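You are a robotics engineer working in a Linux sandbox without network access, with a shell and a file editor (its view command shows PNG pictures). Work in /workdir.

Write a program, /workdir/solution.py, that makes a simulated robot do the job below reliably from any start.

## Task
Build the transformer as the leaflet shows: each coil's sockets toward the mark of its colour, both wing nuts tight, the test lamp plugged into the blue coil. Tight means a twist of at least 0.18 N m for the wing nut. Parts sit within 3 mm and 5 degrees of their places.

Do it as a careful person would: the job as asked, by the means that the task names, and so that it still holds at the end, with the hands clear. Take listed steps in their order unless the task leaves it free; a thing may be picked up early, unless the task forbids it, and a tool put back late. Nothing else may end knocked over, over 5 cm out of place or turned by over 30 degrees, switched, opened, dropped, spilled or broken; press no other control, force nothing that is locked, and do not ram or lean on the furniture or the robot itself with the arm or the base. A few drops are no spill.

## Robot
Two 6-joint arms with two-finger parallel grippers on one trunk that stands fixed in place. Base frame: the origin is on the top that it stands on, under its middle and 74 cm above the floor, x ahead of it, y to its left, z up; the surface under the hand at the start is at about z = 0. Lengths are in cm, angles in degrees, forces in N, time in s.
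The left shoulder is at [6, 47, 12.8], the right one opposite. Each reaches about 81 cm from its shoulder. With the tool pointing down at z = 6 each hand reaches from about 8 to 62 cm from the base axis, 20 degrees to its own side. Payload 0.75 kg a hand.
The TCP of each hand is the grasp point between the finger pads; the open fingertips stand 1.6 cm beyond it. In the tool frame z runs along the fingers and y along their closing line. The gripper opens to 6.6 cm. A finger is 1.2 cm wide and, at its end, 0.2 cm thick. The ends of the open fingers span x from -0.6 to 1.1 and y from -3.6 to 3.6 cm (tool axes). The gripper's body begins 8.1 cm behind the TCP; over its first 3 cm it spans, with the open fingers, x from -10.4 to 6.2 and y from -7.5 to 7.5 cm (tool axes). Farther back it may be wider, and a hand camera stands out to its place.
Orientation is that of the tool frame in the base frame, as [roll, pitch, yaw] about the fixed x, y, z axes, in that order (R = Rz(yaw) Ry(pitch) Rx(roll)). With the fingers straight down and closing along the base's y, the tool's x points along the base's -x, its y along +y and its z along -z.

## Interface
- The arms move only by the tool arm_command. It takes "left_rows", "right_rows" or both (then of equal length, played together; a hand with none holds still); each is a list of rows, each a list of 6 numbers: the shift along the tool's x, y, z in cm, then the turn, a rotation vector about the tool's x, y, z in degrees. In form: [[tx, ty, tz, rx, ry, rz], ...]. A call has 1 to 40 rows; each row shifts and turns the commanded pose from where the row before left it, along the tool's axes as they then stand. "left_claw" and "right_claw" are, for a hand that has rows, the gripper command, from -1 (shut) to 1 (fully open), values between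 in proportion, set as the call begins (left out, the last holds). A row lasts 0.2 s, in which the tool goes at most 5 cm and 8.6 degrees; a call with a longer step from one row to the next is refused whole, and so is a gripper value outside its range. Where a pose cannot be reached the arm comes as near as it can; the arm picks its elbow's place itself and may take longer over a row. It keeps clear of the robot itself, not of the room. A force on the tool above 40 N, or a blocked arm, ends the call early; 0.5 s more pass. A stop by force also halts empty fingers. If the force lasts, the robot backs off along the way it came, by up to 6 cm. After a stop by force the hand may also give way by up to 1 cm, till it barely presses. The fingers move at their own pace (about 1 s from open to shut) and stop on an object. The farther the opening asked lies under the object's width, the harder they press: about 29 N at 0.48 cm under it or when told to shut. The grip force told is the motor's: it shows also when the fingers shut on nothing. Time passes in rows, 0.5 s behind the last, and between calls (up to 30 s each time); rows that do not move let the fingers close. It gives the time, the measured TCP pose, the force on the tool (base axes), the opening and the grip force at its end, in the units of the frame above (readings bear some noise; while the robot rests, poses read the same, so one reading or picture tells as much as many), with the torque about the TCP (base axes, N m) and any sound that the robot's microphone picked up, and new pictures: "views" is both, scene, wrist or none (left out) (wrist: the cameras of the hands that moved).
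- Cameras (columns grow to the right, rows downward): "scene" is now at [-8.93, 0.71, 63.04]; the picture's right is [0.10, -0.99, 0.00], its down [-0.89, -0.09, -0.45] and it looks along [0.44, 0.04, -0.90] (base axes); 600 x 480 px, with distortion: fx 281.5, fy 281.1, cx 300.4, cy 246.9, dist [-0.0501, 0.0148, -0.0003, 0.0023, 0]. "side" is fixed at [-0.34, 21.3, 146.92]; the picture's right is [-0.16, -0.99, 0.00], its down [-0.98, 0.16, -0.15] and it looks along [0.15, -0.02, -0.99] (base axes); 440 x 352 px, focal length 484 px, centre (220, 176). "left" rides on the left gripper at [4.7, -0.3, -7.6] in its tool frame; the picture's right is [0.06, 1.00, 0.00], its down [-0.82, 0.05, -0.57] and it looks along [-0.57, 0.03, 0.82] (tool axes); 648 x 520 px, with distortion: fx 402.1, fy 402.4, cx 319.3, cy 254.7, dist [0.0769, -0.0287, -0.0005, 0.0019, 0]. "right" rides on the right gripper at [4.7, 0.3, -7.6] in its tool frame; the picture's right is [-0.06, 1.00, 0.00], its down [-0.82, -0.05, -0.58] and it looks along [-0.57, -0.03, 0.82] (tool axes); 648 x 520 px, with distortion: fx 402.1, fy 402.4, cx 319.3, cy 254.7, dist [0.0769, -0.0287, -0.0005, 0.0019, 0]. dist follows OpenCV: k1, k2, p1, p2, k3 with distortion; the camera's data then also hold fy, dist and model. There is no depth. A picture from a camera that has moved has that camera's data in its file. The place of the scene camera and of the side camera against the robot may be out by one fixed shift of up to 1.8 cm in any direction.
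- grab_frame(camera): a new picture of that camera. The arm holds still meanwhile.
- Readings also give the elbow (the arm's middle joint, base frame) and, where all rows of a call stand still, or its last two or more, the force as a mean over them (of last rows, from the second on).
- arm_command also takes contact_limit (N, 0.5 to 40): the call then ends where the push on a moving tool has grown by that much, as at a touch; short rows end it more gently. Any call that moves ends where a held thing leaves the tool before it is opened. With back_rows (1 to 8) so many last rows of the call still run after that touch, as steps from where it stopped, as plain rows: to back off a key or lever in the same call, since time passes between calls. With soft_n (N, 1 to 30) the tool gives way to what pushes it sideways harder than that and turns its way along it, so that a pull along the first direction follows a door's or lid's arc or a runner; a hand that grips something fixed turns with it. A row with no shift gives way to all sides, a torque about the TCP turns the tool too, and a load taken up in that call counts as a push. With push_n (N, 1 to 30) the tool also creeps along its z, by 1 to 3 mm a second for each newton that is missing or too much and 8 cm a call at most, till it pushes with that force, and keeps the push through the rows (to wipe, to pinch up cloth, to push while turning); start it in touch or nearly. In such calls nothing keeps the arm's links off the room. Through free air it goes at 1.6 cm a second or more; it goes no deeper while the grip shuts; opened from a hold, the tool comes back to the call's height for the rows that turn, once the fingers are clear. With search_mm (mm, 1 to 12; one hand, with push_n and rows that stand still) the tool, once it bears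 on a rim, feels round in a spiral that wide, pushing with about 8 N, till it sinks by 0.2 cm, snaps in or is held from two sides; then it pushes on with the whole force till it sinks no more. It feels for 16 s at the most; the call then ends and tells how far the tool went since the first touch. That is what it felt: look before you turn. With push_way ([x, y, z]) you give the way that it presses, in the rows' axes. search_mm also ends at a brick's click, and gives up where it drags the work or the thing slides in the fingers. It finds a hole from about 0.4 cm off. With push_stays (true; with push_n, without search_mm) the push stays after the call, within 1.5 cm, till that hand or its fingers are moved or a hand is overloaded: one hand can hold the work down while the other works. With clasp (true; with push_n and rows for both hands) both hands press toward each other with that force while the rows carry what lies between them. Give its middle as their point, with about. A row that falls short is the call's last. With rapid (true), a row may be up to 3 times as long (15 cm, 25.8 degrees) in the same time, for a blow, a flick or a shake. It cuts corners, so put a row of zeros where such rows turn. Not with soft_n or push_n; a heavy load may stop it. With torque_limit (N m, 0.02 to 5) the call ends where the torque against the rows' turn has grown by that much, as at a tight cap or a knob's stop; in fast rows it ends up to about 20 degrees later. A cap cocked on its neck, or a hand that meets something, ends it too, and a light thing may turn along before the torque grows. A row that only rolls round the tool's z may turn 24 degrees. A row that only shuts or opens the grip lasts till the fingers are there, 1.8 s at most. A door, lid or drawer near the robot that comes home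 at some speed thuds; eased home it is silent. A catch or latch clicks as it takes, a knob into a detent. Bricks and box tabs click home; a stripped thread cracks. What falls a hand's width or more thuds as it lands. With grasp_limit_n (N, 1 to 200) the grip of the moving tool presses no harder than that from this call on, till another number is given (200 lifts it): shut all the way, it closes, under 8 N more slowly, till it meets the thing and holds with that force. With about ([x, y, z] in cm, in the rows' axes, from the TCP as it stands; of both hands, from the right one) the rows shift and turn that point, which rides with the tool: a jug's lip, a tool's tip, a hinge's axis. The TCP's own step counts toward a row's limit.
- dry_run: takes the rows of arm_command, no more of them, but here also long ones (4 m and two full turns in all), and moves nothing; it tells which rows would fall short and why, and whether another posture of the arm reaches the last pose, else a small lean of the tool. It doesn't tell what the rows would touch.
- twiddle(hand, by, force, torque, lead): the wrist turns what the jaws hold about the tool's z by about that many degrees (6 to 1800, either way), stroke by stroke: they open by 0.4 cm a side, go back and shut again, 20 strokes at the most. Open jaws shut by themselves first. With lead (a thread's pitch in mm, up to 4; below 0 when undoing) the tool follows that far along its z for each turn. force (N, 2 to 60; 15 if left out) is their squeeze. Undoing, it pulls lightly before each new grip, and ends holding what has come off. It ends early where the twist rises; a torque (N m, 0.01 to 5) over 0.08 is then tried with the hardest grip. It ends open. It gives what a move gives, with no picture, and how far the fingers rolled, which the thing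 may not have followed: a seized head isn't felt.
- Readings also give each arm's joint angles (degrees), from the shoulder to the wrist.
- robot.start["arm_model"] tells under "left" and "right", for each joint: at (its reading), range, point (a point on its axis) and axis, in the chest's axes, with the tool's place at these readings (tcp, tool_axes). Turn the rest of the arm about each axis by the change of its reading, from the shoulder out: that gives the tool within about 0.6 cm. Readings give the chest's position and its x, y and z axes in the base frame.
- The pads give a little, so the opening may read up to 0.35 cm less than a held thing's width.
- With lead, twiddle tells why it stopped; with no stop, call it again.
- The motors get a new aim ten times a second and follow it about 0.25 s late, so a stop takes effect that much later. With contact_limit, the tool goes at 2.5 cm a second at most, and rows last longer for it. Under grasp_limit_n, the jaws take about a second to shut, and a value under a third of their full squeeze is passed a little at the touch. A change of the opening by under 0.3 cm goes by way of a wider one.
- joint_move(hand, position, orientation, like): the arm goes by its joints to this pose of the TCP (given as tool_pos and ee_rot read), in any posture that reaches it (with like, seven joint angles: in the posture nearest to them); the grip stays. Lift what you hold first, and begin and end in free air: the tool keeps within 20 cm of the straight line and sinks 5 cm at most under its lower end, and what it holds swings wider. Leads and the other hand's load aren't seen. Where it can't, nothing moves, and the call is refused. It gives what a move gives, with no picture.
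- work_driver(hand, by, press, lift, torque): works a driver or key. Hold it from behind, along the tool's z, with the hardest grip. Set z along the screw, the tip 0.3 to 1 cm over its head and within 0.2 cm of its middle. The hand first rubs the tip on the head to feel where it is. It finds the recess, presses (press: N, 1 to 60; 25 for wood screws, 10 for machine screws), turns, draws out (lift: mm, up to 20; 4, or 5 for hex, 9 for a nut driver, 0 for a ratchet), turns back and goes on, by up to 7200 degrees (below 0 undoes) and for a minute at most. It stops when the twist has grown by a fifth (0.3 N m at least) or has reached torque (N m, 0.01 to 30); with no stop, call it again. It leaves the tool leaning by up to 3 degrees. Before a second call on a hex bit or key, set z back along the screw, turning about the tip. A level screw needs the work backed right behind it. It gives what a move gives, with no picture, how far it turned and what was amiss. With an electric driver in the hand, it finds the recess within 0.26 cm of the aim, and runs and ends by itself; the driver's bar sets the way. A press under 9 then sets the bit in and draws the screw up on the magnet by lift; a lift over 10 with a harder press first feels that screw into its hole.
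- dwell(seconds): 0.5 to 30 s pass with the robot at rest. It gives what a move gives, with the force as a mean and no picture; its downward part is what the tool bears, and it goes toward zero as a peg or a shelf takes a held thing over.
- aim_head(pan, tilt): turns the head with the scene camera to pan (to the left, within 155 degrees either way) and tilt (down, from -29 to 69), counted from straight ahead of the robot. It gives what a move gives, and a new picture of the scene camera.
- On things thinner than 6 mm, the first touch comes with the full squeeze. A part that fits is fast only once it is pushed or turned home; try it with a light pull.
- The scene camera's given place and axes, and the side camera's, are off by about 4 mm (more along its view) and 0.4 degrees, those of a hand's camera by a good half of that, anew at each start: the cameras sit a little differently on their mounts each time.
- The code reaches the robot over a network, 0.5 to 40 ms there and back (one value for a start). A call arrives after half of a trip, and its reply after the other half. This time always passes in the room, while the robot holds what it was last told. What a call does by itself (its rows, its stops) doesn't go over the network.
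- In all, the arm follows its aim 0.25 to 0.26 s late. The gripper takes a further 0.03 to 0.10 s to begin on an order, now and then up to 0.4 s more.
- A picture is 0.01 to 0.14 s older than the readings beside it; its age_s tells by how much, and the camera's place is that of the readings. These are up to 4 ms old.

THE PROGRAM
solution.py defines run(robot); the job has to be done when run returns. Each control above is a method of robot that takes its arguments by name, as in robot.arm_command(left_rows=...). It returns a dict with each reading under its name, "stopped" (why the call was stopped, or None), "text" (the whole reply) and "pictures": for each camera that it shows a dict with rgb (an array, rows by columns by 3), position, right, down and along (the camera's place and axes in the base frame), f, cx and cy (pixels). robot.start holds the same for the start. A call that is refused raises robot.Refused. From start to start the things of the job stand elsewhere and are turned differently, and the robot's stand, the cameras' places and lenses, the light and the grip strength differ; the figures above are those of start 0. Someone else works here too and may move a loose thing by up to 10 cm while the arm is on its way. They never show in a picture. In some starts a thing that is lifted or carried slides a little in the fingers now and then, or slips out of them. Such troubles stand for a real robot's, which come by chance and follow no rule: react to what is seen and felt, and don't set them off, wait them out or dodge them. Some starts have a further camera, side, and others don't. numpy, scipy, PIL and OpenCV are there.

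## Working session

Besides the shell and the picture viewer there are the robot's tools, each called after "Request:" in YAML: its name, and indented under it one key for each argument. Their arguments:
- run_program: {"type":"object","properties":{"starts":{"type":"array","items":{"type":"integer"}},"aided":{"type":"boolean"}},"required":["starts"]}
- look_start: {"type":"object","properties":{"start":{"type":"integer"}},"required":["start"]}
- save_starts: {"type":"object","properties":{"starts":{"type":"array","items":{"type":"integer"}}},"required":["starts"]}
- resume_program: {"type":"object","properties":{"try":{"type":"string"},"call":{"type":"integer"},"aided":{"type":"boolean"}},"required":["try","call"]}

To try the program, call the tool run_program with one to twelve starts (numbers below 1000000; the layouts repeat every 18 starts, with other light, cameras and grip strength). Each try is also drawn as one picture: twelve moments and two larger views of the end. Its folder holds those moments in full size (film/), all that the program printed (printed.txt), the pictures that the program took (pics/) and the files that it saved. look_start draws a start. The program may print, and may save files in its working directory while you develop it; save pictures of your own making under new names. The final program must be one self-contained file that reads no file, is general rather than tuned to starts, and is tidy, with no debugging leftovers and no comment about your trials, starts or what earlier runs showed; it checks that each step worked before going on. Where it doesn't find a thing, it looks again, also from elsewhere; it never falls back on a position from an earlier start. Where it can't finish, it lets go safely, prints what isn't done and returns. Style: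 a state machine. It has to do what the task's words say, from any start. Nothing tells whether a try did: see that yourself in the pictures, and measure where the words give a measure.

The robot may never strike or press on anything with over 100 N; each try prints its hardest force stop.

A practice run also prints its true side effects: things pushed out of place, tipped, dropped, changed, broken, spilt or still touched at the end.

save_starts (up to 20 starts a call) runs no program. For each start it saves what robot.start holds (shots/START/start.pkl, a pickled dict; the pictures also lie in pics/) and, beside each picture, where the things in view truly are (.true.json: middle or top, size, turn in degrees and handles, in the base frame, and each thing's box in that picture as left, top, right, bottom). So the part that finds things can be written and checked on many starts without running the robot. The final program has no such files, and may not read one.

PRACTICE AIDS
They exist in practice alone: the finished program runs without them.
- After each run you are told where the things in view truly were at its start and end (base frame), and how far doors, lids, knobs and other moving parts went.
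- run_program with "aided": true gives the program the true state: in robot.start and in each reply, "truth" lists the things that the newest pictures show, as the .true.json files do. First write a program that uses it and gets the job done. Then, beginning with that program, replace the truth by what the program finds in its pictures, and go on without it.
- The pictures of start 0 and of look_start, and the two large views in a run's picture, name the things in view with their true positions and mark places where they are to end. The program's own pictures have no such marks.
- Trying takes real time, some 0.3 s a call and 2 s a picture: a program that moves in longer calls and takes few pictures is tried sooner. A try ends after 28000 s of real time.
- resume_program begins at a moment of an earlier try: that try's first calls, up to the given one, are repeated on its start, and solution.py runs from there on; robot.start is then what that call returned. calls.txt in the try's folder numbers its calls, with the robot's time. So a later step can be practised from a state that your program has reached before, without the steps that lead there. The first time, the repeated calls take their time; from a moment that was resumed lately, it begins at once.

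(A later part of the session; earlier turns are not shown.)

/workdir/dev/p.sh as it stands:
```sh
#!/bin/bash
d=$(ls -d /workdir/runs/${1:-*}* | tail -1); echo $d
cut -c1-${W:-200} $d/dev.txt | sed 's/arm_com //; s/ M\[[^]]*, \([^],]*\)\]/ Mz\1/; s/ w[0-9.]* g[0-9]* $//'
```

```bash
cd /workdir; W=200 dev/p.sh 018_start0 | grep -v "TRUE core s" | awk '/STATE.*pick core/{f=1} f' | cut -c1-180 | head -110
```

```text
== STATE 9 pick core
  #10 39s r p[24.35, -31.46, 23.81] F[3.6, 2.4, 3.8] Mz-0.03
  #11 42s l p[30.45, 28.52, 11.52] F[0.0, -0.9, 1.6] Mz-0.01
  #12 look left core 0.69/100
  #13 44s l p[30.53, 28.52, 7.25] F[0.5, -0.1, 3.2] Mz0.04
  #14 look left core 0.81/70
  #15 45s l p[30.62, 28.45, 6.56] F[-3.1, 2.6, 2.0] Mz0.02
  #16 46s l p[30.77, 28.5, 6.79] F[3.2, -2.8, -2.0] Mz0.05
  #17 48s l p[30.79, 28.47, 6.8] F[2.9, -1.5, 0.0] Mz0.02
  #18 49s l p[30.62, 28.71, 8.59] F[-1.0, -0.6, -10.3] Mz-0.05
     held {'core': array([ 0.76, 57.1 ])}
  #19 look left  | core (0.05 -3.71 5.74 | 179.9 0.1 180.0)
   TRUE iron core [30.4, 24.8, 6.3] -90.0 1 [2.6, 10.0]
== STATE 19 place core
  #20 53s l p[20.88, 7.52, 11.8] F[-0.3, -0.3, -2.5] Mz0.0
     held {'core': array([ 0.64, 58.6 ])}
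  #21 look left stand 0.39/58 blue coil 0.34/45 | core (0.09 -3.69 5.81 | -179.9 -1.0 -180.0)
  #22 55s l p[20.95, 7.36, 10.9] F[1.4, -3.0, -3.1] Mz0.0
  #23 56s l p[20.94, 7.3, 10.79] F[-1.9, 6.9, 2.9] Mz-0.04
  #24 57s l p[20.95, 7.3, 10.79] F[-1.8, 5.9, -0.2] Mz-0.02
  #25 58s l p[20.96, 7.29, 10.79] F[-0.6, 3.5, 4.4] Mz-0.08
  #26 59s l p[20.97, 7.29, 10.78] F[0.3, 2.6, 3.6] Mz-0.03
     held {'core': array([ 0.65, 57.1 ])}
  #27 look left stand 0.36/59 blue coil 0.34/24 | core (0.07 -3.67 5.82 | -179.6 -0.7 180.0)
  #28 60s l p[21.03, 7.3, 10.78] F[-0.4, 4.1, 5.9] Mz-0.03
  #29 61s l p[21.06, 7.29, 10.77] F[-0.9, 6.9, 5.7] Mz0.0
  #30 62s l p[21.06, 7.27, 10.76] F[-1.2, 6.7, 4.5] Mz0.04
  #31 63s l p[21.07, 7.27, 10.76] F[-0.6, 3.5, 4.5] Mz0.01
  #32 64s l p[21.07, 7.26, 10.76] F[0.2, 3.2, 6.2] Mz-0.01
  #33 65s l p[21.08, 7.26, 10.76] F[-0.9, 5.0, 7.2] Mz0.0
     hover (0.14 -0.04 2.36 | 0.1 1.6 -0.2) [0.24 0.14 0.13 0.31 0.34 0.31]
  #34 66s l p[21.05, 7.19, 10.74] F[-0.9, 5.8, 10.0] Mz-0.05
     level (0.10 -0.10 2.33 | 0.2 1.8 -0.1)
  #35 67s l p[21.01, 6.93, 10.57] F[2.2, -3.8, 14.8] Mz0.01
     level (0.08 -0.46 2.23 | -0.7 1.6 -0.2)
  #36 68s l p[21.01, 6.93, 10.57] F[1.5, -1.1, 7.0] Mz-0.01
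     level (0.08 -0.46 2.23 | -0.7 1.6 -0.2)
  #37 69s l p[21.0, 6.96, 10.56] F[2.2, -4.2, 15.5] Mz0.01
     level (0.11 -0.49 2.26 | -1.3 1.4 0.0)
     held {'core': array([ 0.55, 47.6 ])}
  #38 look left stand 0.32/70 blue coil 0.39/15 | core (-0.06 -3.67 6.40 | -179.5 14.7 -179.6)
     end (0.23 -0.50 1.67 | -1.3 -14.0 0.1)
  #39 71s l p[21.98, 7.35, 10.65] F[-3.8, 5.3, -4.7] Mz0.01
  #40 72s l p[21.98, 7.31, 10.65] F[1.9, -5.7, -2.3] Mz-0.02
  #41 73s l p[22.21, 7.34, 10.66] F[4.4, -9.0, -6.1] Mz-0.03
  #42 74s l p[22.2, 7.34, 10.75] F[3.3, -7.4, -8.1] Mz-0.01
  #43 75s l p[22.22, 7.33, 11.09] F[3.7, -7.3, -7.7] Mz0.01
     held {'core': array([ 0.56, 44.6 ])}
  #44 look left stand 0.21/97 blue coil 0.52/24 | core (-0.45 -3.67 6.55 | -179.5 15.8 -179.6)
  #45 76s l p[22.24, 7.25, 11.46] F[4.7, -9.6, -5.5] Mz-0.07
  #46 77s l p[22.19, 7.23, 11.47] F[3.3, -6.9, -6.4] Mz-0.01
  #47 78s l p[22.31, 7.28, 11.09] F[-0.5, -0.4, -2.2] Mz0.02
  #48 79s l p[22.18, 7.36, 11.13] F[3.2, -6.2, -8.7] Mz0.07
  #49 80s l p[22.21, 7.44, 11.34] F[2.1, -4.5, -8.5] Mz0.0
  #50 81s l p[22.21, 7.43, 11.37] F[2.2, -3.5, -7.6] Mz-0.04
     hover (-0.12 0.07 2.23 | -0.1 -1.1 0.1) [0.1  0.08 0.11 0.32 0.34 0.3 ]
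  #51 82s l p[22.3, 7.33, 11.18] F[0.0, -0.6, -2.4] Mz-0.05
     level (0.00 -0.04 2.05 | -0.3 -1.4 -0.0)
  #52 83s l p[22.29, 7.34, 10.82] F[-1.7, 3.0, -4.4] Mz-0.03
     level (-0.03 0.02 1.67 | 0.2 -1.1 0.1)
  #53 84s l p[22.3, 7.33, 10.65] F[-2.6, 4.5, -2.1] Mz-0.07
     level (-0.03 0.02 1.49 | 0.3 -1.0 0.0)
  #54 85s l p[22.31, 7.21, 10.64] F[-3.0, 7.1, 4.3] Mz0.03
     level (-0.04 -0.10 1.49 | 0.3 -0.8 0.1)
  #55 86s l p[22.32, 7.06, 10.57] F[1.1, -2.9, 12.1] Mz-0.04
     level (0.07 -0.40 1.50 | -0.8 -1.0 1.1)
     held {'core': array([ 0.48, 44.6 ])}
  #56 look left stand 0.25/104 blue coil 0.63/14 | core (-0.45 -3.67 6.55 | -179.5 15.8 -179.6)
Trouble at the core: the core has slipped.
   TRUE iron core [21.7, 3.1, 8.0] -90.0 13 [3.8, 12.2]
== STATE 56 recover core
  #57 88s l p[22.36, 7.14, 12.67] F[0.5, -0.5, -9.7] Mz0.03
   TRUE iron core [21.7, 3.1, 10.3] -89.0 11 [6.3, 14.2]
== STATE 57 put_down core
  #58 90s l p[31.63, 7.02, 9.9] F[-4.9, 6.5, -5.6] Mz0.05
  #59 look left stand 0.18/1 | core (-0.45 -3.67 6.55 | -179.5 15.8 -179.6)
  #60 92s l p[31.61, 7.04, 8.16] F[0.9, -0.5, -2.4] Mz-0.06
  #61 93s l p[31.55, 7.07, 7.91] F[0.0, 0.6, -2.9] Mz0.03
     level (0.06 -0.10 0.64 | -0.1 0.1 -0.3)
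  #62 94s l p[31.53, 7.16, 7.42] F[-3.6, 6.8, -1.8] Mz-0.04
     level (-0.01 0.04 0.13 | 0.4 0.6 -0.3)
  #63 95s l p[31.64, 7.05, 7.11] F[-0.7, 0.0, -0.2] Mz-0.07
     level (0.09 -0.09 -0.15 | 0.0 0.4 -0.8)
   TRUE iron core [30.9, 3.1, 4.8] -91.0 13 [1.0, 8.7]
== STATE 63 release core
  #64 96s l p[31.64, 6.93, 7.08] F[0.9, -1.6, 0.8] Mz-0.04
  #65 98s l p[31.59, 6.7, 13.22] F[0.6, -1.9, -3.4] Mz0.05
  #66 100s l p[31.56, 6.67, 13.39] F[2.5, -2.8, -1.9] Mz0.03
  #67 look left stand 0.33/3 core 0.79/67
     released (9.18 -0.00 -1.58 | -0.7 0.7 -0.7)
== STATE 67 choose core
     grasp left (0.00 3.70 5.72 | 180.0 0.0 180.0) stand (0.00 0.00 0.00 | 0.0 0.0 0.0)
== STATE 67 pick core
  #68 102s l p[30.24, 6.83, 12.29] F[4.6, -8.0, 0.3] Mz0.05
  #69 look left core 0.72/99
  #70 104s l p[30.26, 7.12, 7.39] F[0.3, -0.9, 2.6] Mz0.01
  #71 look left core 0.78/73
  #72 105s l p[30.39, 7.08, 6.91] F[1.7, -1.6, 2.4] Mz-0.01
  #73 106s l p[30.42, 7.12, 6.9] F[-1.1, 2.5, 2.6] Mz-0.02
  #74 108s l p[30.33, 7.24, 8.65] F[2.9, -5.3, -8.9] Mz-0.01
     held {'core': array([ 0.79, 56.1 ])}
  #75 look left  | core (0.01 -3.66 5.75 | -179.4 0.2 -179.9)
   TRUE iron core [30.0, 3.2, 6.3] -91.0 1 [2.6, 10.0]
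== STATE 75 place core
  #76 110s l p[20.89, 7.56, 11.92] F[-1.3, -0.3, -2.5] Mz0.0
     held {'core': array([ 0.64, 58.6 ])}
  #77 look left stand 0.38/57 blue coil 0.56/39 | core (0.08 -3.65 5.80 | -179.3 -1.2 179.6)
  #78 112s l p[21.38, 7.52, 10.88] F[-0.4, 1.3, -3.1] Mz0.02
  #79 113s l p[21.46, 7.42, 10.85] F[-1.2, 0.7, -4.1] Mz0.0
     held {'core': array([ 0.67, 56.1 ])}
```

```bash
cd /workdir && wc -l src/*.py && ls runs | tail -30 && cat src/00_head.py src/10_shapes.py
```

```text
  105 src/00_head.py
  264 src/10_shapes.py
  115 src/20_view.py
  336 src/30_belief.py
  219 src/40_arm.py
  171 src/50_plan.py
  181 src/60_hand.py
  275 src/70_job.py
 1666 total
002_start2
003_start4
004_start5
004_start6
005_start5
006_start5
007_start2
008_start2
009_start2
010_start2
011_start2
012_start2
013_start0
013_start1
013_start3
014_start0
014_start1
014_start3
015_start3
016_start3
017_start3
018_start0
018_start1
018_start2
018_start4
018_start5
018_start6
018_start7
018_start8
"""Builds the demountable transformer: core, coils, yoke, clamp bar, wing nuts, test lamp.

Every part has an edge model. Each picture is fitted with these models and refines one common estimate
of the parts' poses, the cameras' mounts and the arms' errors. A state machine picks each part, checks
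it in the hand, sets it in by small felt steps and checks its seat. Units: cm, degrees, N.
"""
import collections
import contextlib
import itertools

import cv2
import numpy as np
from scipy.spatial.transform import Rotation

# ------------------------------------------------------------------------------------------ geometry

X, Y, Z = np.eye(3)
DOWN = np.diag([-1.0, 1.0, -1.0])
CORNERS = np.array(list(itertools.product((0, 1), repeat=3)))


def rot(axis, degrees=1.0):
    return cv2.Rodrigues(np.radians(np.asarray(axis, float) * degrees))[0]


def rotvec(R):
    return Rotation.from_matrix(R).as_rotvec(degrees=True)


def pose(p=(0, 0, 0), R=np.eye(3)):
    T = np.eye(4)
    T[:3, :3], T[:3, 3] = R, p
    return T


def turned(yaw):
    return pose(R=rot(Z, yaw))


def inv(T):
    return pose(-T[:3, :3].T @ T[:3, 3], T[:3, :3].T)


def apply(T, points):
    return np.asarray(points, float) @ T[:3, :3].T + T[:3, 3]


def norm(v):
    return np.linalg.norm(v, axis=-1)


def unit(v):
    return v / np.maximum(norm(v), 1e-9)[..., None]


def wrap(degrees, period=360):
    return (degrees + period / 2) % period - period / 2


def yaw_of(T):
    return np.degrees(np.arctan2(T[1, 0] - T[0, 1], T[0, 0] + T[1, 1]))


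def tilt_of(T):
    return np.degrees(np.arccos(np.clip(T[2, 2], -1, 1)))


def nudged(T, step):
    """T shifted by step[:3] and turned about its own origin by step[3:], both in the outer axes."""
    return pose(T[:3, 3] + step[:3], rot(step[3:]) @ T[:3, :3])


def gap(A, B):
    """The step that takes pose B to pose A."""
    return np.r_[A[:3, 3] - B[:3, 3], rotvec(A[:3, :3] @ B[:3, :3].T)]


def shifted(T, shift):
    return pose(T[:3, 3] + shift, T[:3, :3])


def raised(T, height):
    return shifted(T, height * Z)


def lever(offset):
    """Maps a step of a rigid body about one point to the same step about a point that far off."""
    x, y, z = np.radians(offset)
    M = np.eye(6)
    M[:3, 3:] = [[0, z, -y], [-z, 0, x], [y, -x, 0]]
    return M


def both(R):
    """Turns both halves of a step."""
    M = np.zeros((6, 6))
    M[:3, :3] = M[3:, 3:] = R[:3, :3]
    return M


def spread(shift, turn):
    """Standard deviations of a step, from one number or three for each half."""
    return np.r_[np.ones(3) * shift, np.ones(3) * turn]


# -------------------------------------------------------------------------------------------- models

CONVEX, CONCAVE, FLANK = range(3)
RED, BLUE, DARK, BRIGHT = range(4)


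class Shape:
    """A thing as short pieces of its edges, spots of its colour, and the boxes that it fills."""

    def __init__(self, spacing=0.45, symmetric=True):
        self.spacing, self.symmetric = spacing, symmetric
        self.pieces, self.spots, self.boxes = [], [], []

    def piece(self, point, along, face1, face2, bevel=0.0, weight=1.0, sign=0, kind=CONVEX):
        self.pieces.append(np.r_[point, along, face1, face2, bevel, weight, sign, kind])

    def line(self, a, b, face1, face2, bevel=0.0, weight=1.0, sign=0, kind=CONVEX):
        length = norm(b - a)
        count, margin = max(1, round(length / self.spacing)), min(0.3, (0.1 + bevel) / length)
        for t in margin + (1 - 2 * margin) * (np.arange(count) + 0.5) / count:
            self.piece(a + t * (b - a), (b - a) / length, face1, face2, bevel, weight, sign, kind)

    def solid(self, lo, hi):
        self.boxes.append([np.minimum(lo, hi), np.maximum(lo, hi)])

    def prism(self, outline, axis, start, end, bevel=0.04, weight=1.0, foot=0.5):
        """A counterclockwise outline drawn out along an axis; foot weighs the edges that it stands on."""
        w, u, v = np.roll(np.eye(3), -axis, 0)
        corners = [a * u + b * v for a, b in outline]
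        following = corners[1:] + corners[:1]
        sides = [unit(np.cross(q - p, w)) for p, q in zip(corners, following)]
        for i, (p, q) in enumerate(zip(corners, following)):
            for level, cap in ((start, -w), (end, w)):
                low = min(cap[2], sides[i][2]) < -0.5
                self.line(p + level * w, q + level * w, sides[i], cap, bevel, weight * (foot if low else 1))
            ridge = (p + start * w, p + end * w, sides[i - 1], sides[i])
            if np.cross(sides[i - 1], sides[i]) @ w > 0:
                self.line(*ridge, bevel, weight)
            else:
                self.line(*ridge, 0, 0.3 * weight, kind=CONCAVE)

    def block(self, lo, hi, bevel=0.04, weight=1.0, foot=0.5):
        self.solid(lo, hi)
        (x0, y0, z0), (x1, y1, z1) = self.boxes[-1]
        self.prism([(x0, y0), (x1, y0), (x1, y1), (x0, y1)], 2, z0, z1, bevel, weight, foot)

    def patch(self, centre, u, v, weight=1.0, sign=0):
        """A flat rectangle with half sides u and v; sign is 1 if it is darker than its ground, -1 if lighter."""
        corners = np.array(centre) + [-u - v, u - v, u + v, v - u]
        face = unit(np.cross(u, v))
        for a, b in zip(corners, np.roll(corners, -1, 0)):
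            self.line(a, b, face, face, 0, weight, sign)

    def ring(self, centre, radius, sign=0, weight=1.0, count=12, face=Z, rim=False):
        """A level circle: a drawn one or a hole, or the rim of a cylinder."""
        for angle in np.arange(count) * 2 * np.pi / count:
            out = np.array([np.cos(angle), np.sin(angle), 0])
            self.piece(centre + radius * out, np.cross(face, out), face, out if rim else face, 0, weight, sign)

    def rod(self, y, z0, z1, r0, r1=None, spacing=None):
        """The two flanks of an upright cylinder or cone."""
        r1 = r1 or r0
        count = max(1, round((z1 - z0) / (spacing or self.spacing)))
        for t, way in itertools.product((np.arange(count) + 0.5) / count, (1, -1)):
            self.piece([0, y, z0 + t * (z1 - z0)], way * Z, way * (r1 - r0) / (z1 - z0) * X, Z,
                       r0 + t * (r1 - r0), kind=FLANK)
        r = 0.85 * min(r0, r1)
        self.solid([-r, y - r, z0], [r, y + r, z1])

    def paint(self, colour, xs, ys, z):
        self.spots += [[x, y, z, colour] for x in xs for y in ys]

    def done(self):
        self.pieces, self.spots = np.array(self.pieces), np.array(self.spots, float).reshape(-1, 4)
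        self.boxes = np.array(self.boxes, float).reshape(-1, 2, 3)
        self.points = self.pieces[:, :3]
        self.lo, self.hi = self.boxes[:, 0].min(0), self.boxes[:, 1].max(0)
        self.middle, self.radius = (self.lo + self.hi) / 2, norm(self.points[:, :2]).max()
        self.frame, self.weight = frame_points(self.boxes), self.edges(np.array([10, 10, 30]))[:, 6].sum()
        return self

    def edges(self, eye):
        """Rows of point, direction, weight and sign for the edge pieces that an eye can see."""
        point, along, face1, face2 = (self.pieces[:, i:i + 3] for i in (0, 3, 6, 9))
        bevel, weight, sign, kind = self.pieces[:, 12:].T
        view = unit(eye - point)
        less, more = np.sort([(face1 * view).sum(1), (face2 * view).sum(1)], 0)
        across, outward = unit(np.cross(along, view)), face1 + face2
        skyline, flank = less < 0.03, kind == FLANK
        bulge = np.where(skyline[:, None], across * np.sign((across * outward).sum(1))[:, None], unit(outward))
        point = point + bevel[:, None] * np.where(flank[:, None], across, bulge - outward)
        along = np.where(flank[:, None], unit(along + across * face1[:, :1]), along)
        crease = ~flank & ~skyline & ((face1 * face2).sum(1) < 0.9)
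        weight = weight * np.where(crease, np.where(bevel > 0.12, 0.1, 0.5), 1)
        shown = flank | np.where(kind == CONCAVE, less > 0.1, more > 0.12)
        shown &= (np.abs((along * view).sum(1)) < 0.97) & (weight > 0)
        rows = np.c_[point, along, weight, sign][shown]
        return rows[~hidden(self.boxes, eye, rows[:, :3])]


def hidden(boxes, eye, points, margin=-0.03):
    """Which points lie behind the boxes for an eye."""
    ray = (points - eye + 1e-9)[:, None]
    t0, t1 = (boxes[:, 0] - margin - eye) / ray, (boxes[:, 1] + margin - eye) / ray
    enter, leave = np.minimum(t0, t1).max(2), np.maximum(t0, t1).min(2)
    return ((enter < leave) & (leave > 0) & (enter < 1 - 0.1 / norm(ray))).any(1)


def distance(boxes, points):
    """How far the nearest of the points is from the boxes; below zero inside one."""
    outside = np.maximum(boxes[:, 0] - points[:, None], points[:, None] - boxes[:, 1])
    return (norm(np.maximum(outside, 0)) + np.minimum(outside.max(2), 0)).min(initial=99.0)


def frame_points(boxes, spacing=1.0):
    """Points along the boxes' edges."""
    found = []
    for (lo, hi), axis in itertools.product(boxes, range(3)):
        ticks = [np.linspace(a, b, 2 + (i == axis) * int((b - a) / spacing)) for i, (a, b) in enumerate(zip(lo, hi))]
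        found += itertools.product(*ticks)
    return np.unique(found, axis=0)


# The kit's measures. A part's origin is under its middle; built in, its x points away from the marks.
BOARD_TOP, PLATE_TOP = 1.0, 2.8
LIMB, POST, MARK = 3.7, 7.8, np.array([-6.65, 3.7, 0])
CORE_HEIGHT, BAR_LEVEL, BAR_THICKNESS, STUD_TOP = 6.6, 8.6, 0.8, 10.6
SOCKETS = np.array([-4.19, 0, 1.7])
LAMP_PINS, PITCH = 1.35, 0.1


def board_shape():
    s = Shape(1.2)
    s.block([-13, -30, -1], [13, 30, 0], 0.15, 0.3, 0.3)
    s.patch([0, 0, 0], 12.61 * X, 29.61 * Y, 0.7, 1)
    return s.done()


def stand_shape():
    s = Shape(0.7, symmetric=False)
    s.block([-7.5, -10, -1.5], [5, 10, 0], 0.3, 0.5, 0)
    s.spacing = 0.45
    for k in (1, -1):
        s.block([-2.18, k * 4.77, 0], [2.18, k * 6.38, 1.99], 0.08, 1, 0.3)
        s.block([k * 1.07, -4.85, 0], [k * 1.62, 4.85, 0.74], 0.05, 0.7, 0.3)
        s.rod(k * POST, 0.3, 8.56, 0.515)
        s.rod(k * POST, 8.56, STUD_TOP - 0.15, 0.29, spacing=0.3)
        s.ring([0, k * POST, 8.56], 0.515, weight=0.5, rim=True)
        s.ring([0, k * POST, STUD_TOP + 0.02], 0.22, weight=0.5, count=8, rim=True)
        s.patch(MARK * [1, k, 1], 0.755 * X, 2.505 * Y, 2)
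    return s.done()


def core_shape():
    s, h = Shape(), CORE_HEIGHT
    s.prism([(-4.7, 0), (4.7, 0), (4.7, h), (2.7, h), (2.7, 1.98), (-2.7, 1.98), (-2.7, h), (-4.7, h)], 0, -1, 1)
    s.solid([-1, -4.7, 0], [1, 4.7, 2])
    for k in (1, -1):
        s.solid([-1, k * LIMB - 1, 0], [1, k * LIMB + 1, h])
        s.rod(k * LIMB, h, h + 0.35, 0.245, spacing=0.15)
    return s.done()


def coil_shape(colour):
    s = Shape(symmetric=False)
    s.block([-2.6, -2.6, 3.9], [2.6, 2.6, 4.19], foot=0)
    s.block([-2.6, -2.6, 0], [2.6, 2.6, 0.3], weight=0.3, foot=1)
    s.solid([-2.4, -2.4, 0], [2.4, 2.4, 4.1])
    s.patch([0, 0, 4.19], 1.075 * X, 1.075 * Y, 1, 1)
    s.block([-5.29, -2.19, 0], [-2.4, 2.19, 1.7], 0.08)
    s.patch([-5.29, 0, 0.79], -1.81 * Y, 0.565 * Z, 1, -1)
    for k in (1, -1):
        s.ring(SOCKETS + k * 0.95 * Y, 0.2, 1)
        s.ring(SOCKETS + k * 0.95 * Y, 0.37, -1)
    s.paint(colour, (-1.8, 1.8), (-1.8, 0, 1.8), 4.2)
    s.paint(colour, (-4.8,), (-1.7, 0, 1.7), 1.7)
    return s.done()


def yoke_shape():
    s = Shape()
    s.block([-1, -4.7, 0], [1, 4.7, 2])
    for k in (1, -1):
        s.ring([0, k * LIMB, 2], 0.295, 1, 1.5)
    return s.done()


def bar_shape():
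    s = Shape(0.6)
    s.block([-1, -9, 0], [1, 9, BAR_THICKNESS])
    for k in (1, -1):
        s.ring([0, k * POST, BAR_THICKNESS], 0.355, 1, 1.5)
    s.paint(DARK, (0,), np.linspace(-8, 8, 9), BAR_THICKNESS)
    return s.done()


def nut_shape():
    s = Shape(0.3)
    s.rod(0, 0, 1.19, 0.81, 0.65)
    s.ring([0, 0, 0.03], 0.81, weight=0.4, count=16, face=-Z, rim=True)
    s.ring([0, 0, 1.19], 0.65, count=16, rim=True)
    s.ring([0, 0, 1.19], 0.335, 1, 2)
    for k in (1, -1):
        s.block([-0.15, k * 0.6, 0.35], [0.15, k * 1.7, 2.02], 0.125, foot=1)
    s.paint(BRIGHT, (0,), (-1.4, -0.9, 0.9, 1.4), 2)
    return s.done()


def lamp_shape():
    s = Shape(0.35)
    s.block([-0.87, -1.8, 0], [0.87, 1.8, 1.75], 0.15, foot=1)
    s.rod(0, 1.75, 2.2, 0.45, spacing=0.2)
    s.solid([-0.5, -0.5, 1.75], [0.5, 0.5, 3.5])
    s.paint(BRIGHT, (-0.4, 0.4), (-1.3, -0.8, 0.8, 1.3), 1.75)
    return s.done()


def fixture_shape(*boxes):
    s = Shape()
    for lo, hi in boxes:
        s.block(lo, hi)
    return s.done()


SHAPES = {"stand": stand_shape(), "board": board_shape(), "red coil": coil_shape(RED),
          "blue coil": coil_shape(BLUE), "clamp bar": bar_shape(), "core": core_shape(), "yoke": yoke_shape(),
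          "lamp": lamp_shape(), "first nut": nut_shape(), "second nut": nut_shape(),
          "bar rests": fixture_shape(*(([-2, y - 0.4, -0.8], [2, y + 0.4, 0]) for y in (5, -5))),
          "lamp holder": fixture_shape(([-1.5, -2.5, -1.65], [1.5, 2.5, -0.05]))}
FIXTURES = {"clamp bar": "bar rests", "lamp": "lamp holder"}
SCENERY = {"board", *FIXTURES.values()}
NUTS = ("first nut", "second nut")
PARTS = [name for name in SHAPES if name not in SCENERY and name != "stand"]


def finger_outline(width, side):
    """A finger's outline as the hand's camera sees it, in the tool frame: down the back, up the front."""
    corners = np.array([[-3.03, 0.79, -6.45], [-0.138, 0, 1.617], [0.863, 0, 1.617], [0.863, 0.15, 1.617],
                        [1.775, 2.189, -3.0]])
    return (corners + width / 2 * Y) * [1, side, 1]


def finger_edges(width):
    """Edge rows (as Shape.edges gives them) of both fingers."""
    rows = []
    for side in (1, -1):
        top, back, front, outer, base = finger_outline(width, side)
        for a, b, count in ((top, back, 18), (back, front, 6), (outer, (outer + base) / 2, 12)):
            for t in np.linspace(0.15, 0.88, count):
                rows.append(np.r_[a + t * (b - a), -side * unit(b - a), 1, 1])
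    return np.array(rows)


def hand_boxes(width):
    """The room that a hand takes up, in the tool frame."""
    boxes = [[[-3.5, -7.5, -20], [3.5, 7.5, -8.1]], [[-10.4, -2.5, -14], [-3.5, 2.5, -8.1]],
             [[3.5, -1.5, -12], [6.2, 1.5, -7.3]]]
    for z0, z1, x0, x1, thick in ((0.8, 1.6, -0.45, 1.05, 0.5), (0, 0.8, -0.7, 1.2, 0.9), (-2, 0, -1.45, 1.6, 1.75),
                                  (-4.5, -2, -2.3, 2.1, 2.4), (-8.1, -4.5, -3.3, 3.0, 2.6)):
        boxes += [[[x0, width / 2, z0], [x1, width / 2 + thick, z1]],
                  [[x0, -width / 2 - thick, z0], [x1, -width / 2, z1]]]
    return np.array(boxes)
```

```bash
cd /workdir && cat src/20_view.py src/30_belief.py
```

```text
# ------------------------------------------------------------------------------------------ pictures

class View:
    """One picture with its camera's model. Points are in the camera's frame."""

    def __init__(self, camera, picture):
        self.camera, self.image = camera, np.asarray(picture["rgb"]).astype(np.float32)
        u, _, v = np.linalg.svd(np.array([picture["right"], picture["down"], picture["along"]], float).T)
        self.told = pose(picture["position"], u @ v)
        self.focal = np.array([picture["f"], picture.get("fy", picture["f"])])
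        self.centre = np.array([picture["cx"], picture["cy"]])
        self.dist = np.array(picture.get("dist", np.zeros(5)), float)
        self.size = np.array(self.image.shape[1::-1])
        self.covered = np.zeros(self.image.shape[:2], np.uint8)
        self.cache = {}

    def pixel(self, points):
        flat = np.clip(points[..., :2] / np.maximum(points[..., 2:], 0.3), -1.8, 1.8)
        (x, y), (k1, k2, p1, p2, k3) = np.moveaxis(flat, -1, 0), self.dist
        r = np.minimum(x * x + y * y, 2.0)
        gain = 1 + r * (k1 + r * (k2 + r * k3))
        bent = [x * gain + 2 * p1 * x * y + p2 * (r + 2 * x * x), y * gain + p1 * (r + 2 * y * y) + 2 * p2 * x * y]
        return np.stack(bent, -1) * self.focal + self.centre

    def project(self, T, rows):
        """Pixels and picture normals of a thing's edge rows, and the pixels' change with a step of its pose T."""
        points = apply(T, rows[:, :3])
        pixels = self.pixel(points)
        along = unit(self.pixel(points + 0.01 * rows[:, 3:6] @ T[:3, :3].T) - pixels)
        depth = np.maximum(points[:, 2:], 0.3)
        slope = np.zeros((len(rows), 2, 3))
        slope[:, [0, 1], [0, 1]] = self.focal / depth
        slope[:, :, 2] = -self.focal * points[:, :2] / depth ** 2
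        swing = np.radians(np.cross((points - T[:3, 3])[:, None], slope))
        return pixels, along[:, ::-1] * [-1, 1], np.concatenate([slope, swing], 2)

    def shows(self, points, fingers=False):
        """Which points fall into the picture and aren't behind the camera's own fingers."""
        pixels = self.pixel(points)
        inside = (points[:, 2] > 2) & (pixels > 4).all(1) & (pixels < self.size - 5).all(1)
        if not fingers:
            inside[inside] = self.at(self.covered, pixels[inside]) == 0
        return inside

    def at(self, layer, pixels, *which):
        column, row = np.moveaxis(np.clip(pixels + 0.5, 0, self.size - 1).astype(np.int32), -1, 0)
        return layer[(*which, row, column)]

    def cover_fingers(self, mount, width):
        self.covered[:] = 0
        for side in (1, -1):
            corners = apply(inv(mount), finger_outline(width, side))
            outline = self.pixel(np.concatenate([np.linspace(a, b, 8) for a, b in zip(corners, corners[1:])]))
            far = outline[-1] + 8 * (outline[-1] - outline[-3])
            outline = np.r_[outline, [far, [far[0], 2000], [outline[0, 0], 2000]]]
            cv2.fillPoly(self.covered, [np.round(outline).astype(np.int32)], 1)
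        self.covered = cv2.dilate(self.covered, np.ones((11, 11), np.uint8))
        self.cache = {}

    def nearest_edges(self, pixels, normals, signs, sigma):
        """For each pixel: offset of the likeliest edge along its normal, trust in it, and how well it fits."""
        reach = int(2.5 * np.max(sigma) + 3)
        offsets, taps = np.arange(-reach, reach + 1), np.linspace(-2.4, 2.4, 4)
        grid = (pixels[:, None, None] + offsets[:, None, None] * normals[:, None, None]
                + taps[:, None] * (normals[:, ::-1] * [1, -1])[:, None, None])
        colours = cv2.remap(self.image, grid.reshape(len(pixels), -1, 2).astype(np.float32), None,
                            cv2.INTER_LINEAR, borderMode=cv2.BORDER_REPLICATE)
        colours = colours.reshape(*grid.shape[:3], 3).mean(2)
        change = (colours[:, 2:] - colours[:, :-2]) / 2
        strength = np.sqrt((change ** 2).mean(2)) * (signs[:, None] * change.sum(2) >= 0)
        before, here, after = strength[:, :-2], strength[:, 1:-1], strength[:, 2:]
        peak = (here > before) & (here >= after)
        place = offsets[2:-2] + peak * 0.5 * (before - after) / np.minimum(before - 2 * here + after, -1e-6)
        contrast = (here / (1.2 + 0.025 * colours[:, 2:-2].mean(2))) ** 2
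        merit = peak * contrast / (1 + contrast) * np.sqrt(here / np.maximum(here.max(1, keepdims=True), 1e-6))
        merit *= np.exp(-0.5 * (place / np.reshape(sigma, (-1, 1))) ** 2)
        best = np.arange(len(pixels)), merit.argmax(1)
        return place[best], merit[best] / (merit.sum(1) + 0.1), merit[best]

    def layers(self, blur):
        """Pictures of edge strength in eight directions, then of the four colours, for coarse searches."""
        if blur not in self.cache:
            smooth = cv2.GaussianBlur(self.image, (0, 0), 0.7)
            grey = smooth.mean(2)
            dx, dy = (cv2.Sobel(smooth, -1, i, 1 - i) / 8 for i in (1, 0))
            xx, xy, yy = (dx * dx).mean(2), (dx * dy).mean(2), (dy * dy).mean(2)
            layers = []
            for angle in np.arange(8) * np.pi / 8:
                c, s = np.float32([np.cos(angle), np.sin(angle)])
                across = np.maximum(c * c * xx + 2 * c * s * xy + s * s * yy, 0)
                excess = np.maximum(np.sqrt(across) - 2 * np.sqrt(np.maximum(xx + yy - across, 0)), 0)
                contrast = (excess / (1.5 + 0.03 * grey)) ** 2 * (self.covered == 0)
                layer = cv2.dilate(contrast / (1 + contrast), np.ones((2 * blur + 1,) * 2, np.uint8))
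                layer = cv2.GaussianBlur(layer, (0, 0), blur)
                layers.append(layer - 0.6 * cv2.blur(layer, (12 * blur + 1,) * 2))
            red, green, blue = np.moveaxis(smooth, 2, 0)
            ground = np.percentile(grey[self.covered == 0], 90) + 1
            for measure in ((red - np.maximum(green, blue)) / (red + 20) / 0.45,
                            (blue - np.maximum(red, green)) / (blue + 20) / 0.3,
                            (0.45 - grey / ground) / 0.15, (grey / ground - 0.55) / 0.25):
                layers.append(np.clip(measure, 0, 1))
            layers = np.array(layers, np.float32)
            layers[:, self.covered > 0] = layers[:, [0, -1]] = layers[:, :, [0, -1]] = 0.05
            self.cache[blur] = layers
        return self.cache[blur]

    def support(self, pixels, normals, weights, blur):
        """How much edge there is under each of many placings of the same edge pieces."""
        direction = np.round(np.arctan2(normals[:, 1], normals[:, 0]) * 8 / np.pi).astype(int) % 8
        return self.at(self.layers(blur), pixels, direction) @ weights / weights.sum()

    def colour(self, pixels, colours, blur):
        return self.at(self.layers(blur), pixels, 8 + np.asarray(colours, int)).mean(-1)


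# -------------------------------------------------------------------------------------------- belief

HANDS = ("left", "right")
JOINT_ERRORS = np.array([1.0, 0.8, 1.0, 2.0, 2.0, 3.0])
ARM_RESIDUE = spread(0.06, 0.15)
READING_NOISE = spread(0.012, 0.02)
PICTURE_ERROR = spread(0.012, 0.08)
FRESH = spread([0.4, 0.4, 0.02], [0.1, 0.1, 4])
FOUND, CONVINCED, CERTAIN = 0.5, 0.15, 0.45


def seen(name, fits):
    """Whether a picture's fits, each a share of edges found and their weight, show a thing."""
    return name in fits and fits[name][0] >= FOUND


class Belief:
    """One Gaussian estimate of the things' poses, the cameras' mounts and the errors of the arms' readings.

    Poses come with their change for a step of the whole estimate. A held thing is kept in its tool's frame.
    """

    def __init__(self, arms, mounts):
        self.arms, self.holder, self.known = arms, {}, set()
        self.value, sigmas = {"scene": np.zeros(6)}, [spread(1.0, 0.5)]
        for hand in HANDS:
            self.value.update({(hand, "joints"): np.zeros(6), (hand, "residue"): np.zeros(6),
                               (hand, "mount"): mounts[hand]})
            sigmas += [JOINT_ERRORS, ARM_RESIDUE, spread(0.25, 0.25)]
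        self.value.update({name: np.eye(4) for name in SHAPES})
        self.slot = {key: slice(6 * i, 6 * i + 6) for i, key in enumerate(self.value)}
        self.cov = np.diag(np.r_[np.concatenate(sigmas), np.zeros(6 * len(SHAPES))] ** 2)
        self.still = np.zeros(len(self.cov))

    def entry(self, key, step=None):
        change, value = np.zeros((6, len(self.cov))), self.value[key]
        change[:, self.slot[key]] = np.eye(6)
        if step is not None:
            value = value + step[self.slot[key]] if value.ndim == 1 else nudged(value, step[self.slot[key]])
        return value, change

    def shift(self, step):
        self.value = {key: self.entry(key, step)[0] for key in self.value}

    @staticmethod
    def chain(outer, inner):
        (A, dA), (B, dB) = outer, inner
        return A @ B, lever(A[:3, :3] @ B[:3, 3]) @ dA + both(A) @ dB

    @staticmethod
    def between(frame, thing):
        (A, dA), (B, dB) = frame, thing
        return inv(A) @ B, both(A).T @ (dB - lever(B[:3, 3] - A[:3, 3]) @ dA)

    def tool(self, hand, step=None):
        arm = self.arms[hand]
        (joints, d_joints), (residue, d_residue) = (self.entry((hand, k), step) for k in ("joints", "residue"))
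        return nudged(arm.reading, arm.jacobian @ joints + residue), arm.jacobian @ d_joints + d_residue

    def reading_error(self, hand, jacobian):
        return jacobian @ self.value[hand, "joints"] + self.value[hand, "residue"]

    def camera(self, view, step=None):
        if view.camera in HANDS:
            return self.chain(self.tool(view.camera, step), self.entry((view.camera, "mount"), step))
        error, change = self.entry("scene", step)
        return nudged(view.told, error), change

    def thing(self, name, step=None):
        if name in HANDS:
            return self.tool(name, step)
        own = self.entry(name, step)
        return self.chain(self.tool(self.holder[name], step), own) if name in self.holder else own

    def __getitem__(self, name):
        return self.thing(name)[0]

    def relative(self, name, base):
        return inv(self[base]) @ self[name]

    def doubt(self, name, against):
        """Standard deviations of one thing's pose in another's frame."""
        change = self.between(self.thing(against), self.thing(name))[1]
        return np.sqrt(np.maximum(np.diag(change @ self.cov @ change.T), 0))

    def restate(self, key, value, change):
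        """Makes an entry a function of the present estimate."""
        self.value[key] = value
        rows = change @ self.cov
        corner = rows @ change.T
        self.cov[self.slot[key]], self.cov[:, self.slot[key]] = rows, rows.T
        self.cov[self.slot[key], self.slot[key]] = corner

    def loosen(self, key, sigmas, axes=np.eye(6)):
        self.cov[self.slot[key], self.slot[key]] += axes * np.square(sigmas) @ axes.T

    def mount(self, name, base, place, sigmas):
        """Starts a lying thing's estimate afresh, at a place on another thing or, without one, in the base frame."""
        fixed = place, np.zeros((6, len(self.cov)))
        self.holder.pop(name, None)
        self.known.add(name)
        self.restate(name, *(self.chain(self.thing(base), fixed) if base else fixed))
        self.loosen(name, sigmas)

    def forget(self, name):
        self.holder.pop(name, None)
        self.known.discard(name)

    def attach(self, name, hand):
        self.restate(name, *self.between(self.tool(hand), self.thing(name)))
        self.holder[name] = hand

    def detach(self, name):
        self.restate(name, *self.thing(name))
        del self.holder[name]

    def tell(self, change, error, sigmas):
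        """Takes in a measurement: change @ step should equal error."""
        rows = change @ self.cov
        gain = np.linalg.solve(rows @ change.T + np.diag(np.square(sigmas)), rows).T
        self.shift(gain @ error)
        self.cov -= gain @ rows

    def moved(self, hand, step):
        """What the joints' errors don't explain is forgotten as the hand moves on."""
        kept = np.exp(-norm(step[:3]) / 15 - norm(step[3:]) / 90)
        value, change = self.entry((hand, "residue"))
        self.restate((hand, "residue"), kept * value, kept * change)
        self.loosen((hand, "residue"), ARM_RESIDUE * np.sqrt(1 - kept ** 2) + READING_NOISE * step.any())

    def blockers(self, view, step=None):
        """Boxes and poses in the camera's frame of all that may hide something."""
        into = inv(self.camera(view, step)[0])
        found = {name: (SHAPES[name].boxes, into @ self.thing(name, step)[0]) for name in self.known - {"board"}}
        for hand in set(HANDS) - {view.camera}:
            found[hand] = hand_boxes(self.arms[hand].width) + [[-0.2], [0.2]], into @ self.tool(hand, step)[0]
        return found

    def visible(self, view, names, step=None):
        """The edge rows that the picture should show of each of these things."""
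        blockers, camera, found = self.blockers(view, step), self.camera(view, step), {}
        for name in names:
            T = self.between(camera, self.thing(name, step))[0]
            rows = finger_edges(self.arms[name].width) if name in HANDS else SHAPES[name].edges(inv(T)[:3, 3])
            rows = rows[view.shows(apply(T, rows[:, :3]), fingers=name in HANDS)]
            for other, (boxes, B) in blockers.items():
                if other != name and name not in HANDS and len(rows):
                    rows = rows[~hidden(boxes, inv(B)[:3, 3], apply(inv(B) @ T, rows[:, :3]))]
            if len(rows) >= 8:
                found[name] = rows
        return found

    def refine(self, view, names, step, sigmas):
        """Fits the things' edges from a first step on. Gives the step, its information, and each thing's fit."""
        information, fits, size = np.zeros_like(self.cov), {}, len(self.cov)
        for turn, sigma in enumerate(sigmas):
            if turn in (0, len(sigmas) - 2):
                edges = self.visible(view, names, step)
            information, pull, camera, fits = np.zeros((size, size)), np.zeros(size), self.camera(view, step), {}
            for name, rows in edges.items():
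                T, change = self.between(camera, self.thing(name, step))
                pixels, normals, slopes = view.project(T, rows)
                offset, trust, merit = view.nearest_edges(pixels, normals, rows[:, 7], sigma)
                A, weight = np.einsum("ni,nij->nj", normals, slopes), rows[:, 6] * trust / sigma ** 2
                H = A.T @ (A * weight[:, None])
                damping = np.linalg.inv(np.eye(6) + H * PICTURE_ERROR ** 2)
                information += change.T @ damping @ H @ change
                pull += change.T @ damping @ A.T @ (weight * offset)
                fits[name] = (merit @ rows[:, 6] / rows[:, 6].sum(), rows[:, 6].sum())
            step = self.cov @ np.linalg.solve(np.eye(size) + information @ self.cov, pull + information @ step)
        return step, information, fits

    def guesses(self, view, names, count):
        """First steps for a fit, from a coarse search over the ways in which the estimate may be wrong."""
        edges, camera = self.visible(view, names), self.camera(view)
        if not edges or not count:
            return [self.still] * bool(edges)
        parts = []
        for name, rows in edges.items():
            T, change = self.between(camera, self.thing(name))
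            pixels, normals, slopes = view.project(T, rows)
            parts.append((pixels, normals, slopes @ change, rows[:, 6]))
        pixels, normals, slopes, weights = (np.concatenate(p) for p in zip(*parts))
        some = np.linspace(0, len(pixels) - 1, min(len(pixels), 240)).astype(int)
        values, vectors = np.linalg.eigh(self.cov)
        root = vectors * np.sqrt(np.maximum(values, 0))
        slopes = slopes[some].reshape(-1, len(self.cov))
        _, sizes, ways = np.linalg.svd(slopes @ root / np.sqrt(len(some)), full_matrices=False)
        if sizes[0] < 1.5:
            return [self.still]
        blur = 3 if sizes[0] > 8 else 2
        axes = [np.arange(-(3 * s // (2 * blur)), 3 * s // (2 * blur) + 1) * 2 * blur / s for s in sizes[:4] + 1e-9]
        grid = np.stack(np.meshgrid(*axes), -1).reshape(-1, len(axes))
        grid = grid[np.argsort(norm(grid))][:min(60000, (norm(grid) < 3.2).sum())]
        basis = root @ ways[:len(axes)].T
        moves = np.float32(grid) @ np.float32(slopes @ basis).T
        score = view.support(np.float32(pixels[some]) + moves.reshape(len(grid), -1, 2), normals[some],
                             weights[some], blur) - 0.004 * norm(grid) ** 2
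        found = [self.still]
        for _ in range(min(count, len(grid))):
            best = score.argmax()
            found.append(basis @ grid[best])
            score[norm((grid - grid[best]) * sizes[:len(axes)]) < 3 * blur] = -9
        return found

    def attempt(self, view, names, count=3):
        """The best fit of a group of things, as refine gives it."""
        def merit(result):
            step, _, fits = result
            oddness = step @ np.linalg.solve(self.cov + 1e-6 * np.eye(len(step)), step)
            return sum((fit - 0.3) * weight for fit, weight in fits.values()) - 0.3 * oddness

        results = [self.refine(view, names, step, (4, 3, 2, 1.5, 1.2, 1, 1))
                   for step in self.guesses(view, names, count)]
        return max(results, key=merit, default=(self.still, None, {}))

    def absorb(self, view, names, count=3):
        """Takes in what the picture shows of those things of a group that fit. Gives each one's fit."""
        step, information, fits = self.attempt(view, names, count)
        good = [name for name in fits if seen(name, fits)]
        if good:
            if len(good) < len(fits):
                step, information, better = self.refine(view, good, step, (2, 1.5, 1, 1))
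                fits.update(better)
            self.shift(step)
            cov = self.cov @ np.linalg.inv(np.eye(len(step)) + information @ self.cov)
            self.cov = (cov + cov.T) / 2
        return fits

    def observe(self, view, unsure=()):
        """Fits a picture: first the things that lie where they did, then each unsure one by itself."""
        unsure = [name for name in unsure if name in self.known]
        fits = self.absorb(view, [name for name in SHAPES if name in self.known - {*SCENERY, *unsure, *self.holder}])
        for name in unsure:
            fits.update(self.absorb(view, [name], 5))
        return fits

    def search(self, view, name, rest, area):
        """Likely poses, best first, of a thing that lies like rest, turned any way, within an area (lo, hi)."""
        shape, into, level = SHAPES[name], inv(self.camera(view)[0]), rest[2, 3]
        small = shape.radius < 2.5
        blur, cell, count = 1 if view.camera == "scene" else 3 - small, max(6.0, shape.radius / 2), 12 if small else 5
        layers, saved = view.layers(blur), view.layers(blur).copy()
        for other, (boxes, T) in self.blockers(view).items():
            for box in boxes + [[-0.15], [0.15]] if other not in (name, "stand") else ():
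                corners = apply(T, box[CORNERS, range(3)])
                if corners[:, 2].min() > 1:
                    blank = np.zeros_like(view.covered)
                    cv2.fillConvexPoly(blank, cv2.convexHull(np.int32(view.pixel(corners))), 1)
                    layers[:, blank > 0] = 0.05
        spots, found = np.c_[shape.spots[:, :3], np.tile(X, (len(shape.spots), 1))], []
        for x, y in itertools.product(*(np.arange(lo + cell / 2, hi + cell / 2, cell) for lo, hi in zip(*area))):
            grain = 1.6 * blur * norm(apply(into, [x, y, level])) / view.focal[0]
            ticks = np.arange(-cell / 2, cell / 2, grain)
            moves = np.stack(np.meshgrid(ticks, ticks, 0), -1).reshape(-1, 3)
            if not view.shows(apply(into, [x, y, level] + moves)).any():
                continue
            period = 180 if shape.symmetric and tilt_of(rest) < 1 else 360
            for yaw in np.linspace(0, period, int(np.radians(period) * shape.radius / grain / 1.8) + 2)[:-1]:
                W = pose([x, y, 0], rot(Z, yaw)) @ rest
                rows = shape.edges(inv(into @ W)[:3, 3])
                rows = rows[::len(rows) // 90 + 1]
                pixels, normals, slopes = view.project(into @ W, np.r_[rows[:, :6], spots])
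                pixels = pixels + np.tensordot(moves @ into[:3, :3].T, slopes[..., :3], (1, 2))
                score = view.support(pixels[:, :len(rows)], normals[:len(rows)], rows[:, 6], blur)
                if len(spots):
                    score *= 0.3 + 0.7 * view.colour(pixels[:, len(rows):], shape.spots[:, 3], blur)
                found.append((score.max(), grain, shifted(W, moves[score.argmax()])))
        layers[:] = saved
        best, probes = [], shape.points[::9]
        for _, grain, T in sorted(found, key=lambda item: -item[0]):
            if all(norm(apply(T, probes) - apply(B, probes)).mean() > 3 * grain for B in best):
                best.append(T)
            if len(best) == count:
                break
        return best

    def jostled(self):
        """Allows for the parts having shifted within their play."""
        for name in self.known.intersection(PARTS).difference(self.holder):
            self.loosen(name, spread([0.025, 0.025, 0], [0, 0, 0.8]))

    def follow(self, view, name, shift, turn):
        """Fits a held thing. If it fits badly, it may have slid or swung between the fingers. Gives its fit."""
        self.loosen(name, spread([shift, 0.25 * shift, shift], [0.4 * turn, turn, 0.4 * turn]))
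        cov, pivot, best = self.cov, lever(self.value[name][:3, 3] - Z), (-1, None)
        for penalty, slide, swing in ((0, 0, 0), (0.04, 0.3, 4), (0.07, 0.8, 6), (0.08, 0.5, 15)):
            self.cov = cov.copy()
            self.loosen(name, spread([slide, 0, slide], [0, swing, 0]), pivot)
            fit = self.attempt(view, [name], 8)[2].get(name, (0, 0))[0] - penalty
            best = max(best, (fit, self.cov), key=lambda item: item[0])
            if fit > 0.62:
                break
        self.cov = best[1]
        return self.absorb(view, [name], 8)

    def colour_agrees(self, view, name):
        spots = SHAPES[name].spots[SHAPES[name].spots[:, 3] <= BLUE]
        points = apply(inv(self.camera(view)[0]) @ self[name], spots[:, :3])
        shown = view.shows(points)
        return not shown.any() or view.colour(view.pixel(points[shown]), spots[shown, 3], 2) > 0.3

    def evidence(self, views, name, guess):
        """How strongly pictures of one moment speak for a guess (as mount takes it). Takes them in if they do."""
        self.mount(name, *guess)
        total = 0.0
        for view in views:
            fit, weight = self.absorb(view, [name], 0).get(name, (0, 0))
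            if view is views[0] and (fit < FOUND or not self.colour_agrees(view, name)):
                return 0.0
            total += (fit - FOUND) * weight / SHAPES[name].weight
        return total

    def discover(self, views, name, guesses=(), rests=(), area=None):
        """Looks for a thing afresh: at some guesses, then over an area. Keeps it and tells so if it is found."""
        self.forget(name)
        value, cov, rated = dict(self.value), self.cov.copy(), [(0, None, None)]

        def rate(guess, first, credit=0.0):
            order = sorted(views, key=lambda other: other is not first)
            rated.append((self.evidence(order, name, guess) + credit, order, guess))
            DEBUG("cand", name, first.camera, "%.2f" % rated[-1][0], self[name]) if rated[-1][0] > 0.12 and len(views) > 1 else 0
            self.value, self.cov = dict(value), cov.copy()

        for guess in guesses:
            where = self[guess[0]] @ guess[1]
            rate(guess, min(views, key=lambda view: norm(gap(self.camera(view)[0], where)[:3])), 0.1)
        for rest, view in itertools.product(rests, views):
            if all(evidence < CERTAIN for evidence, _, _ in rated):
                for T in self.search(view, name, rest, area):
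                    rate((None, T, FRESH), view)
        evidence, order, guess = max(rated, key=lambda item: item[0])
        if evidence < CONVINCED:
            self.forget(name)
            return False
        return self.evidence(order, name, guess) > 0
```

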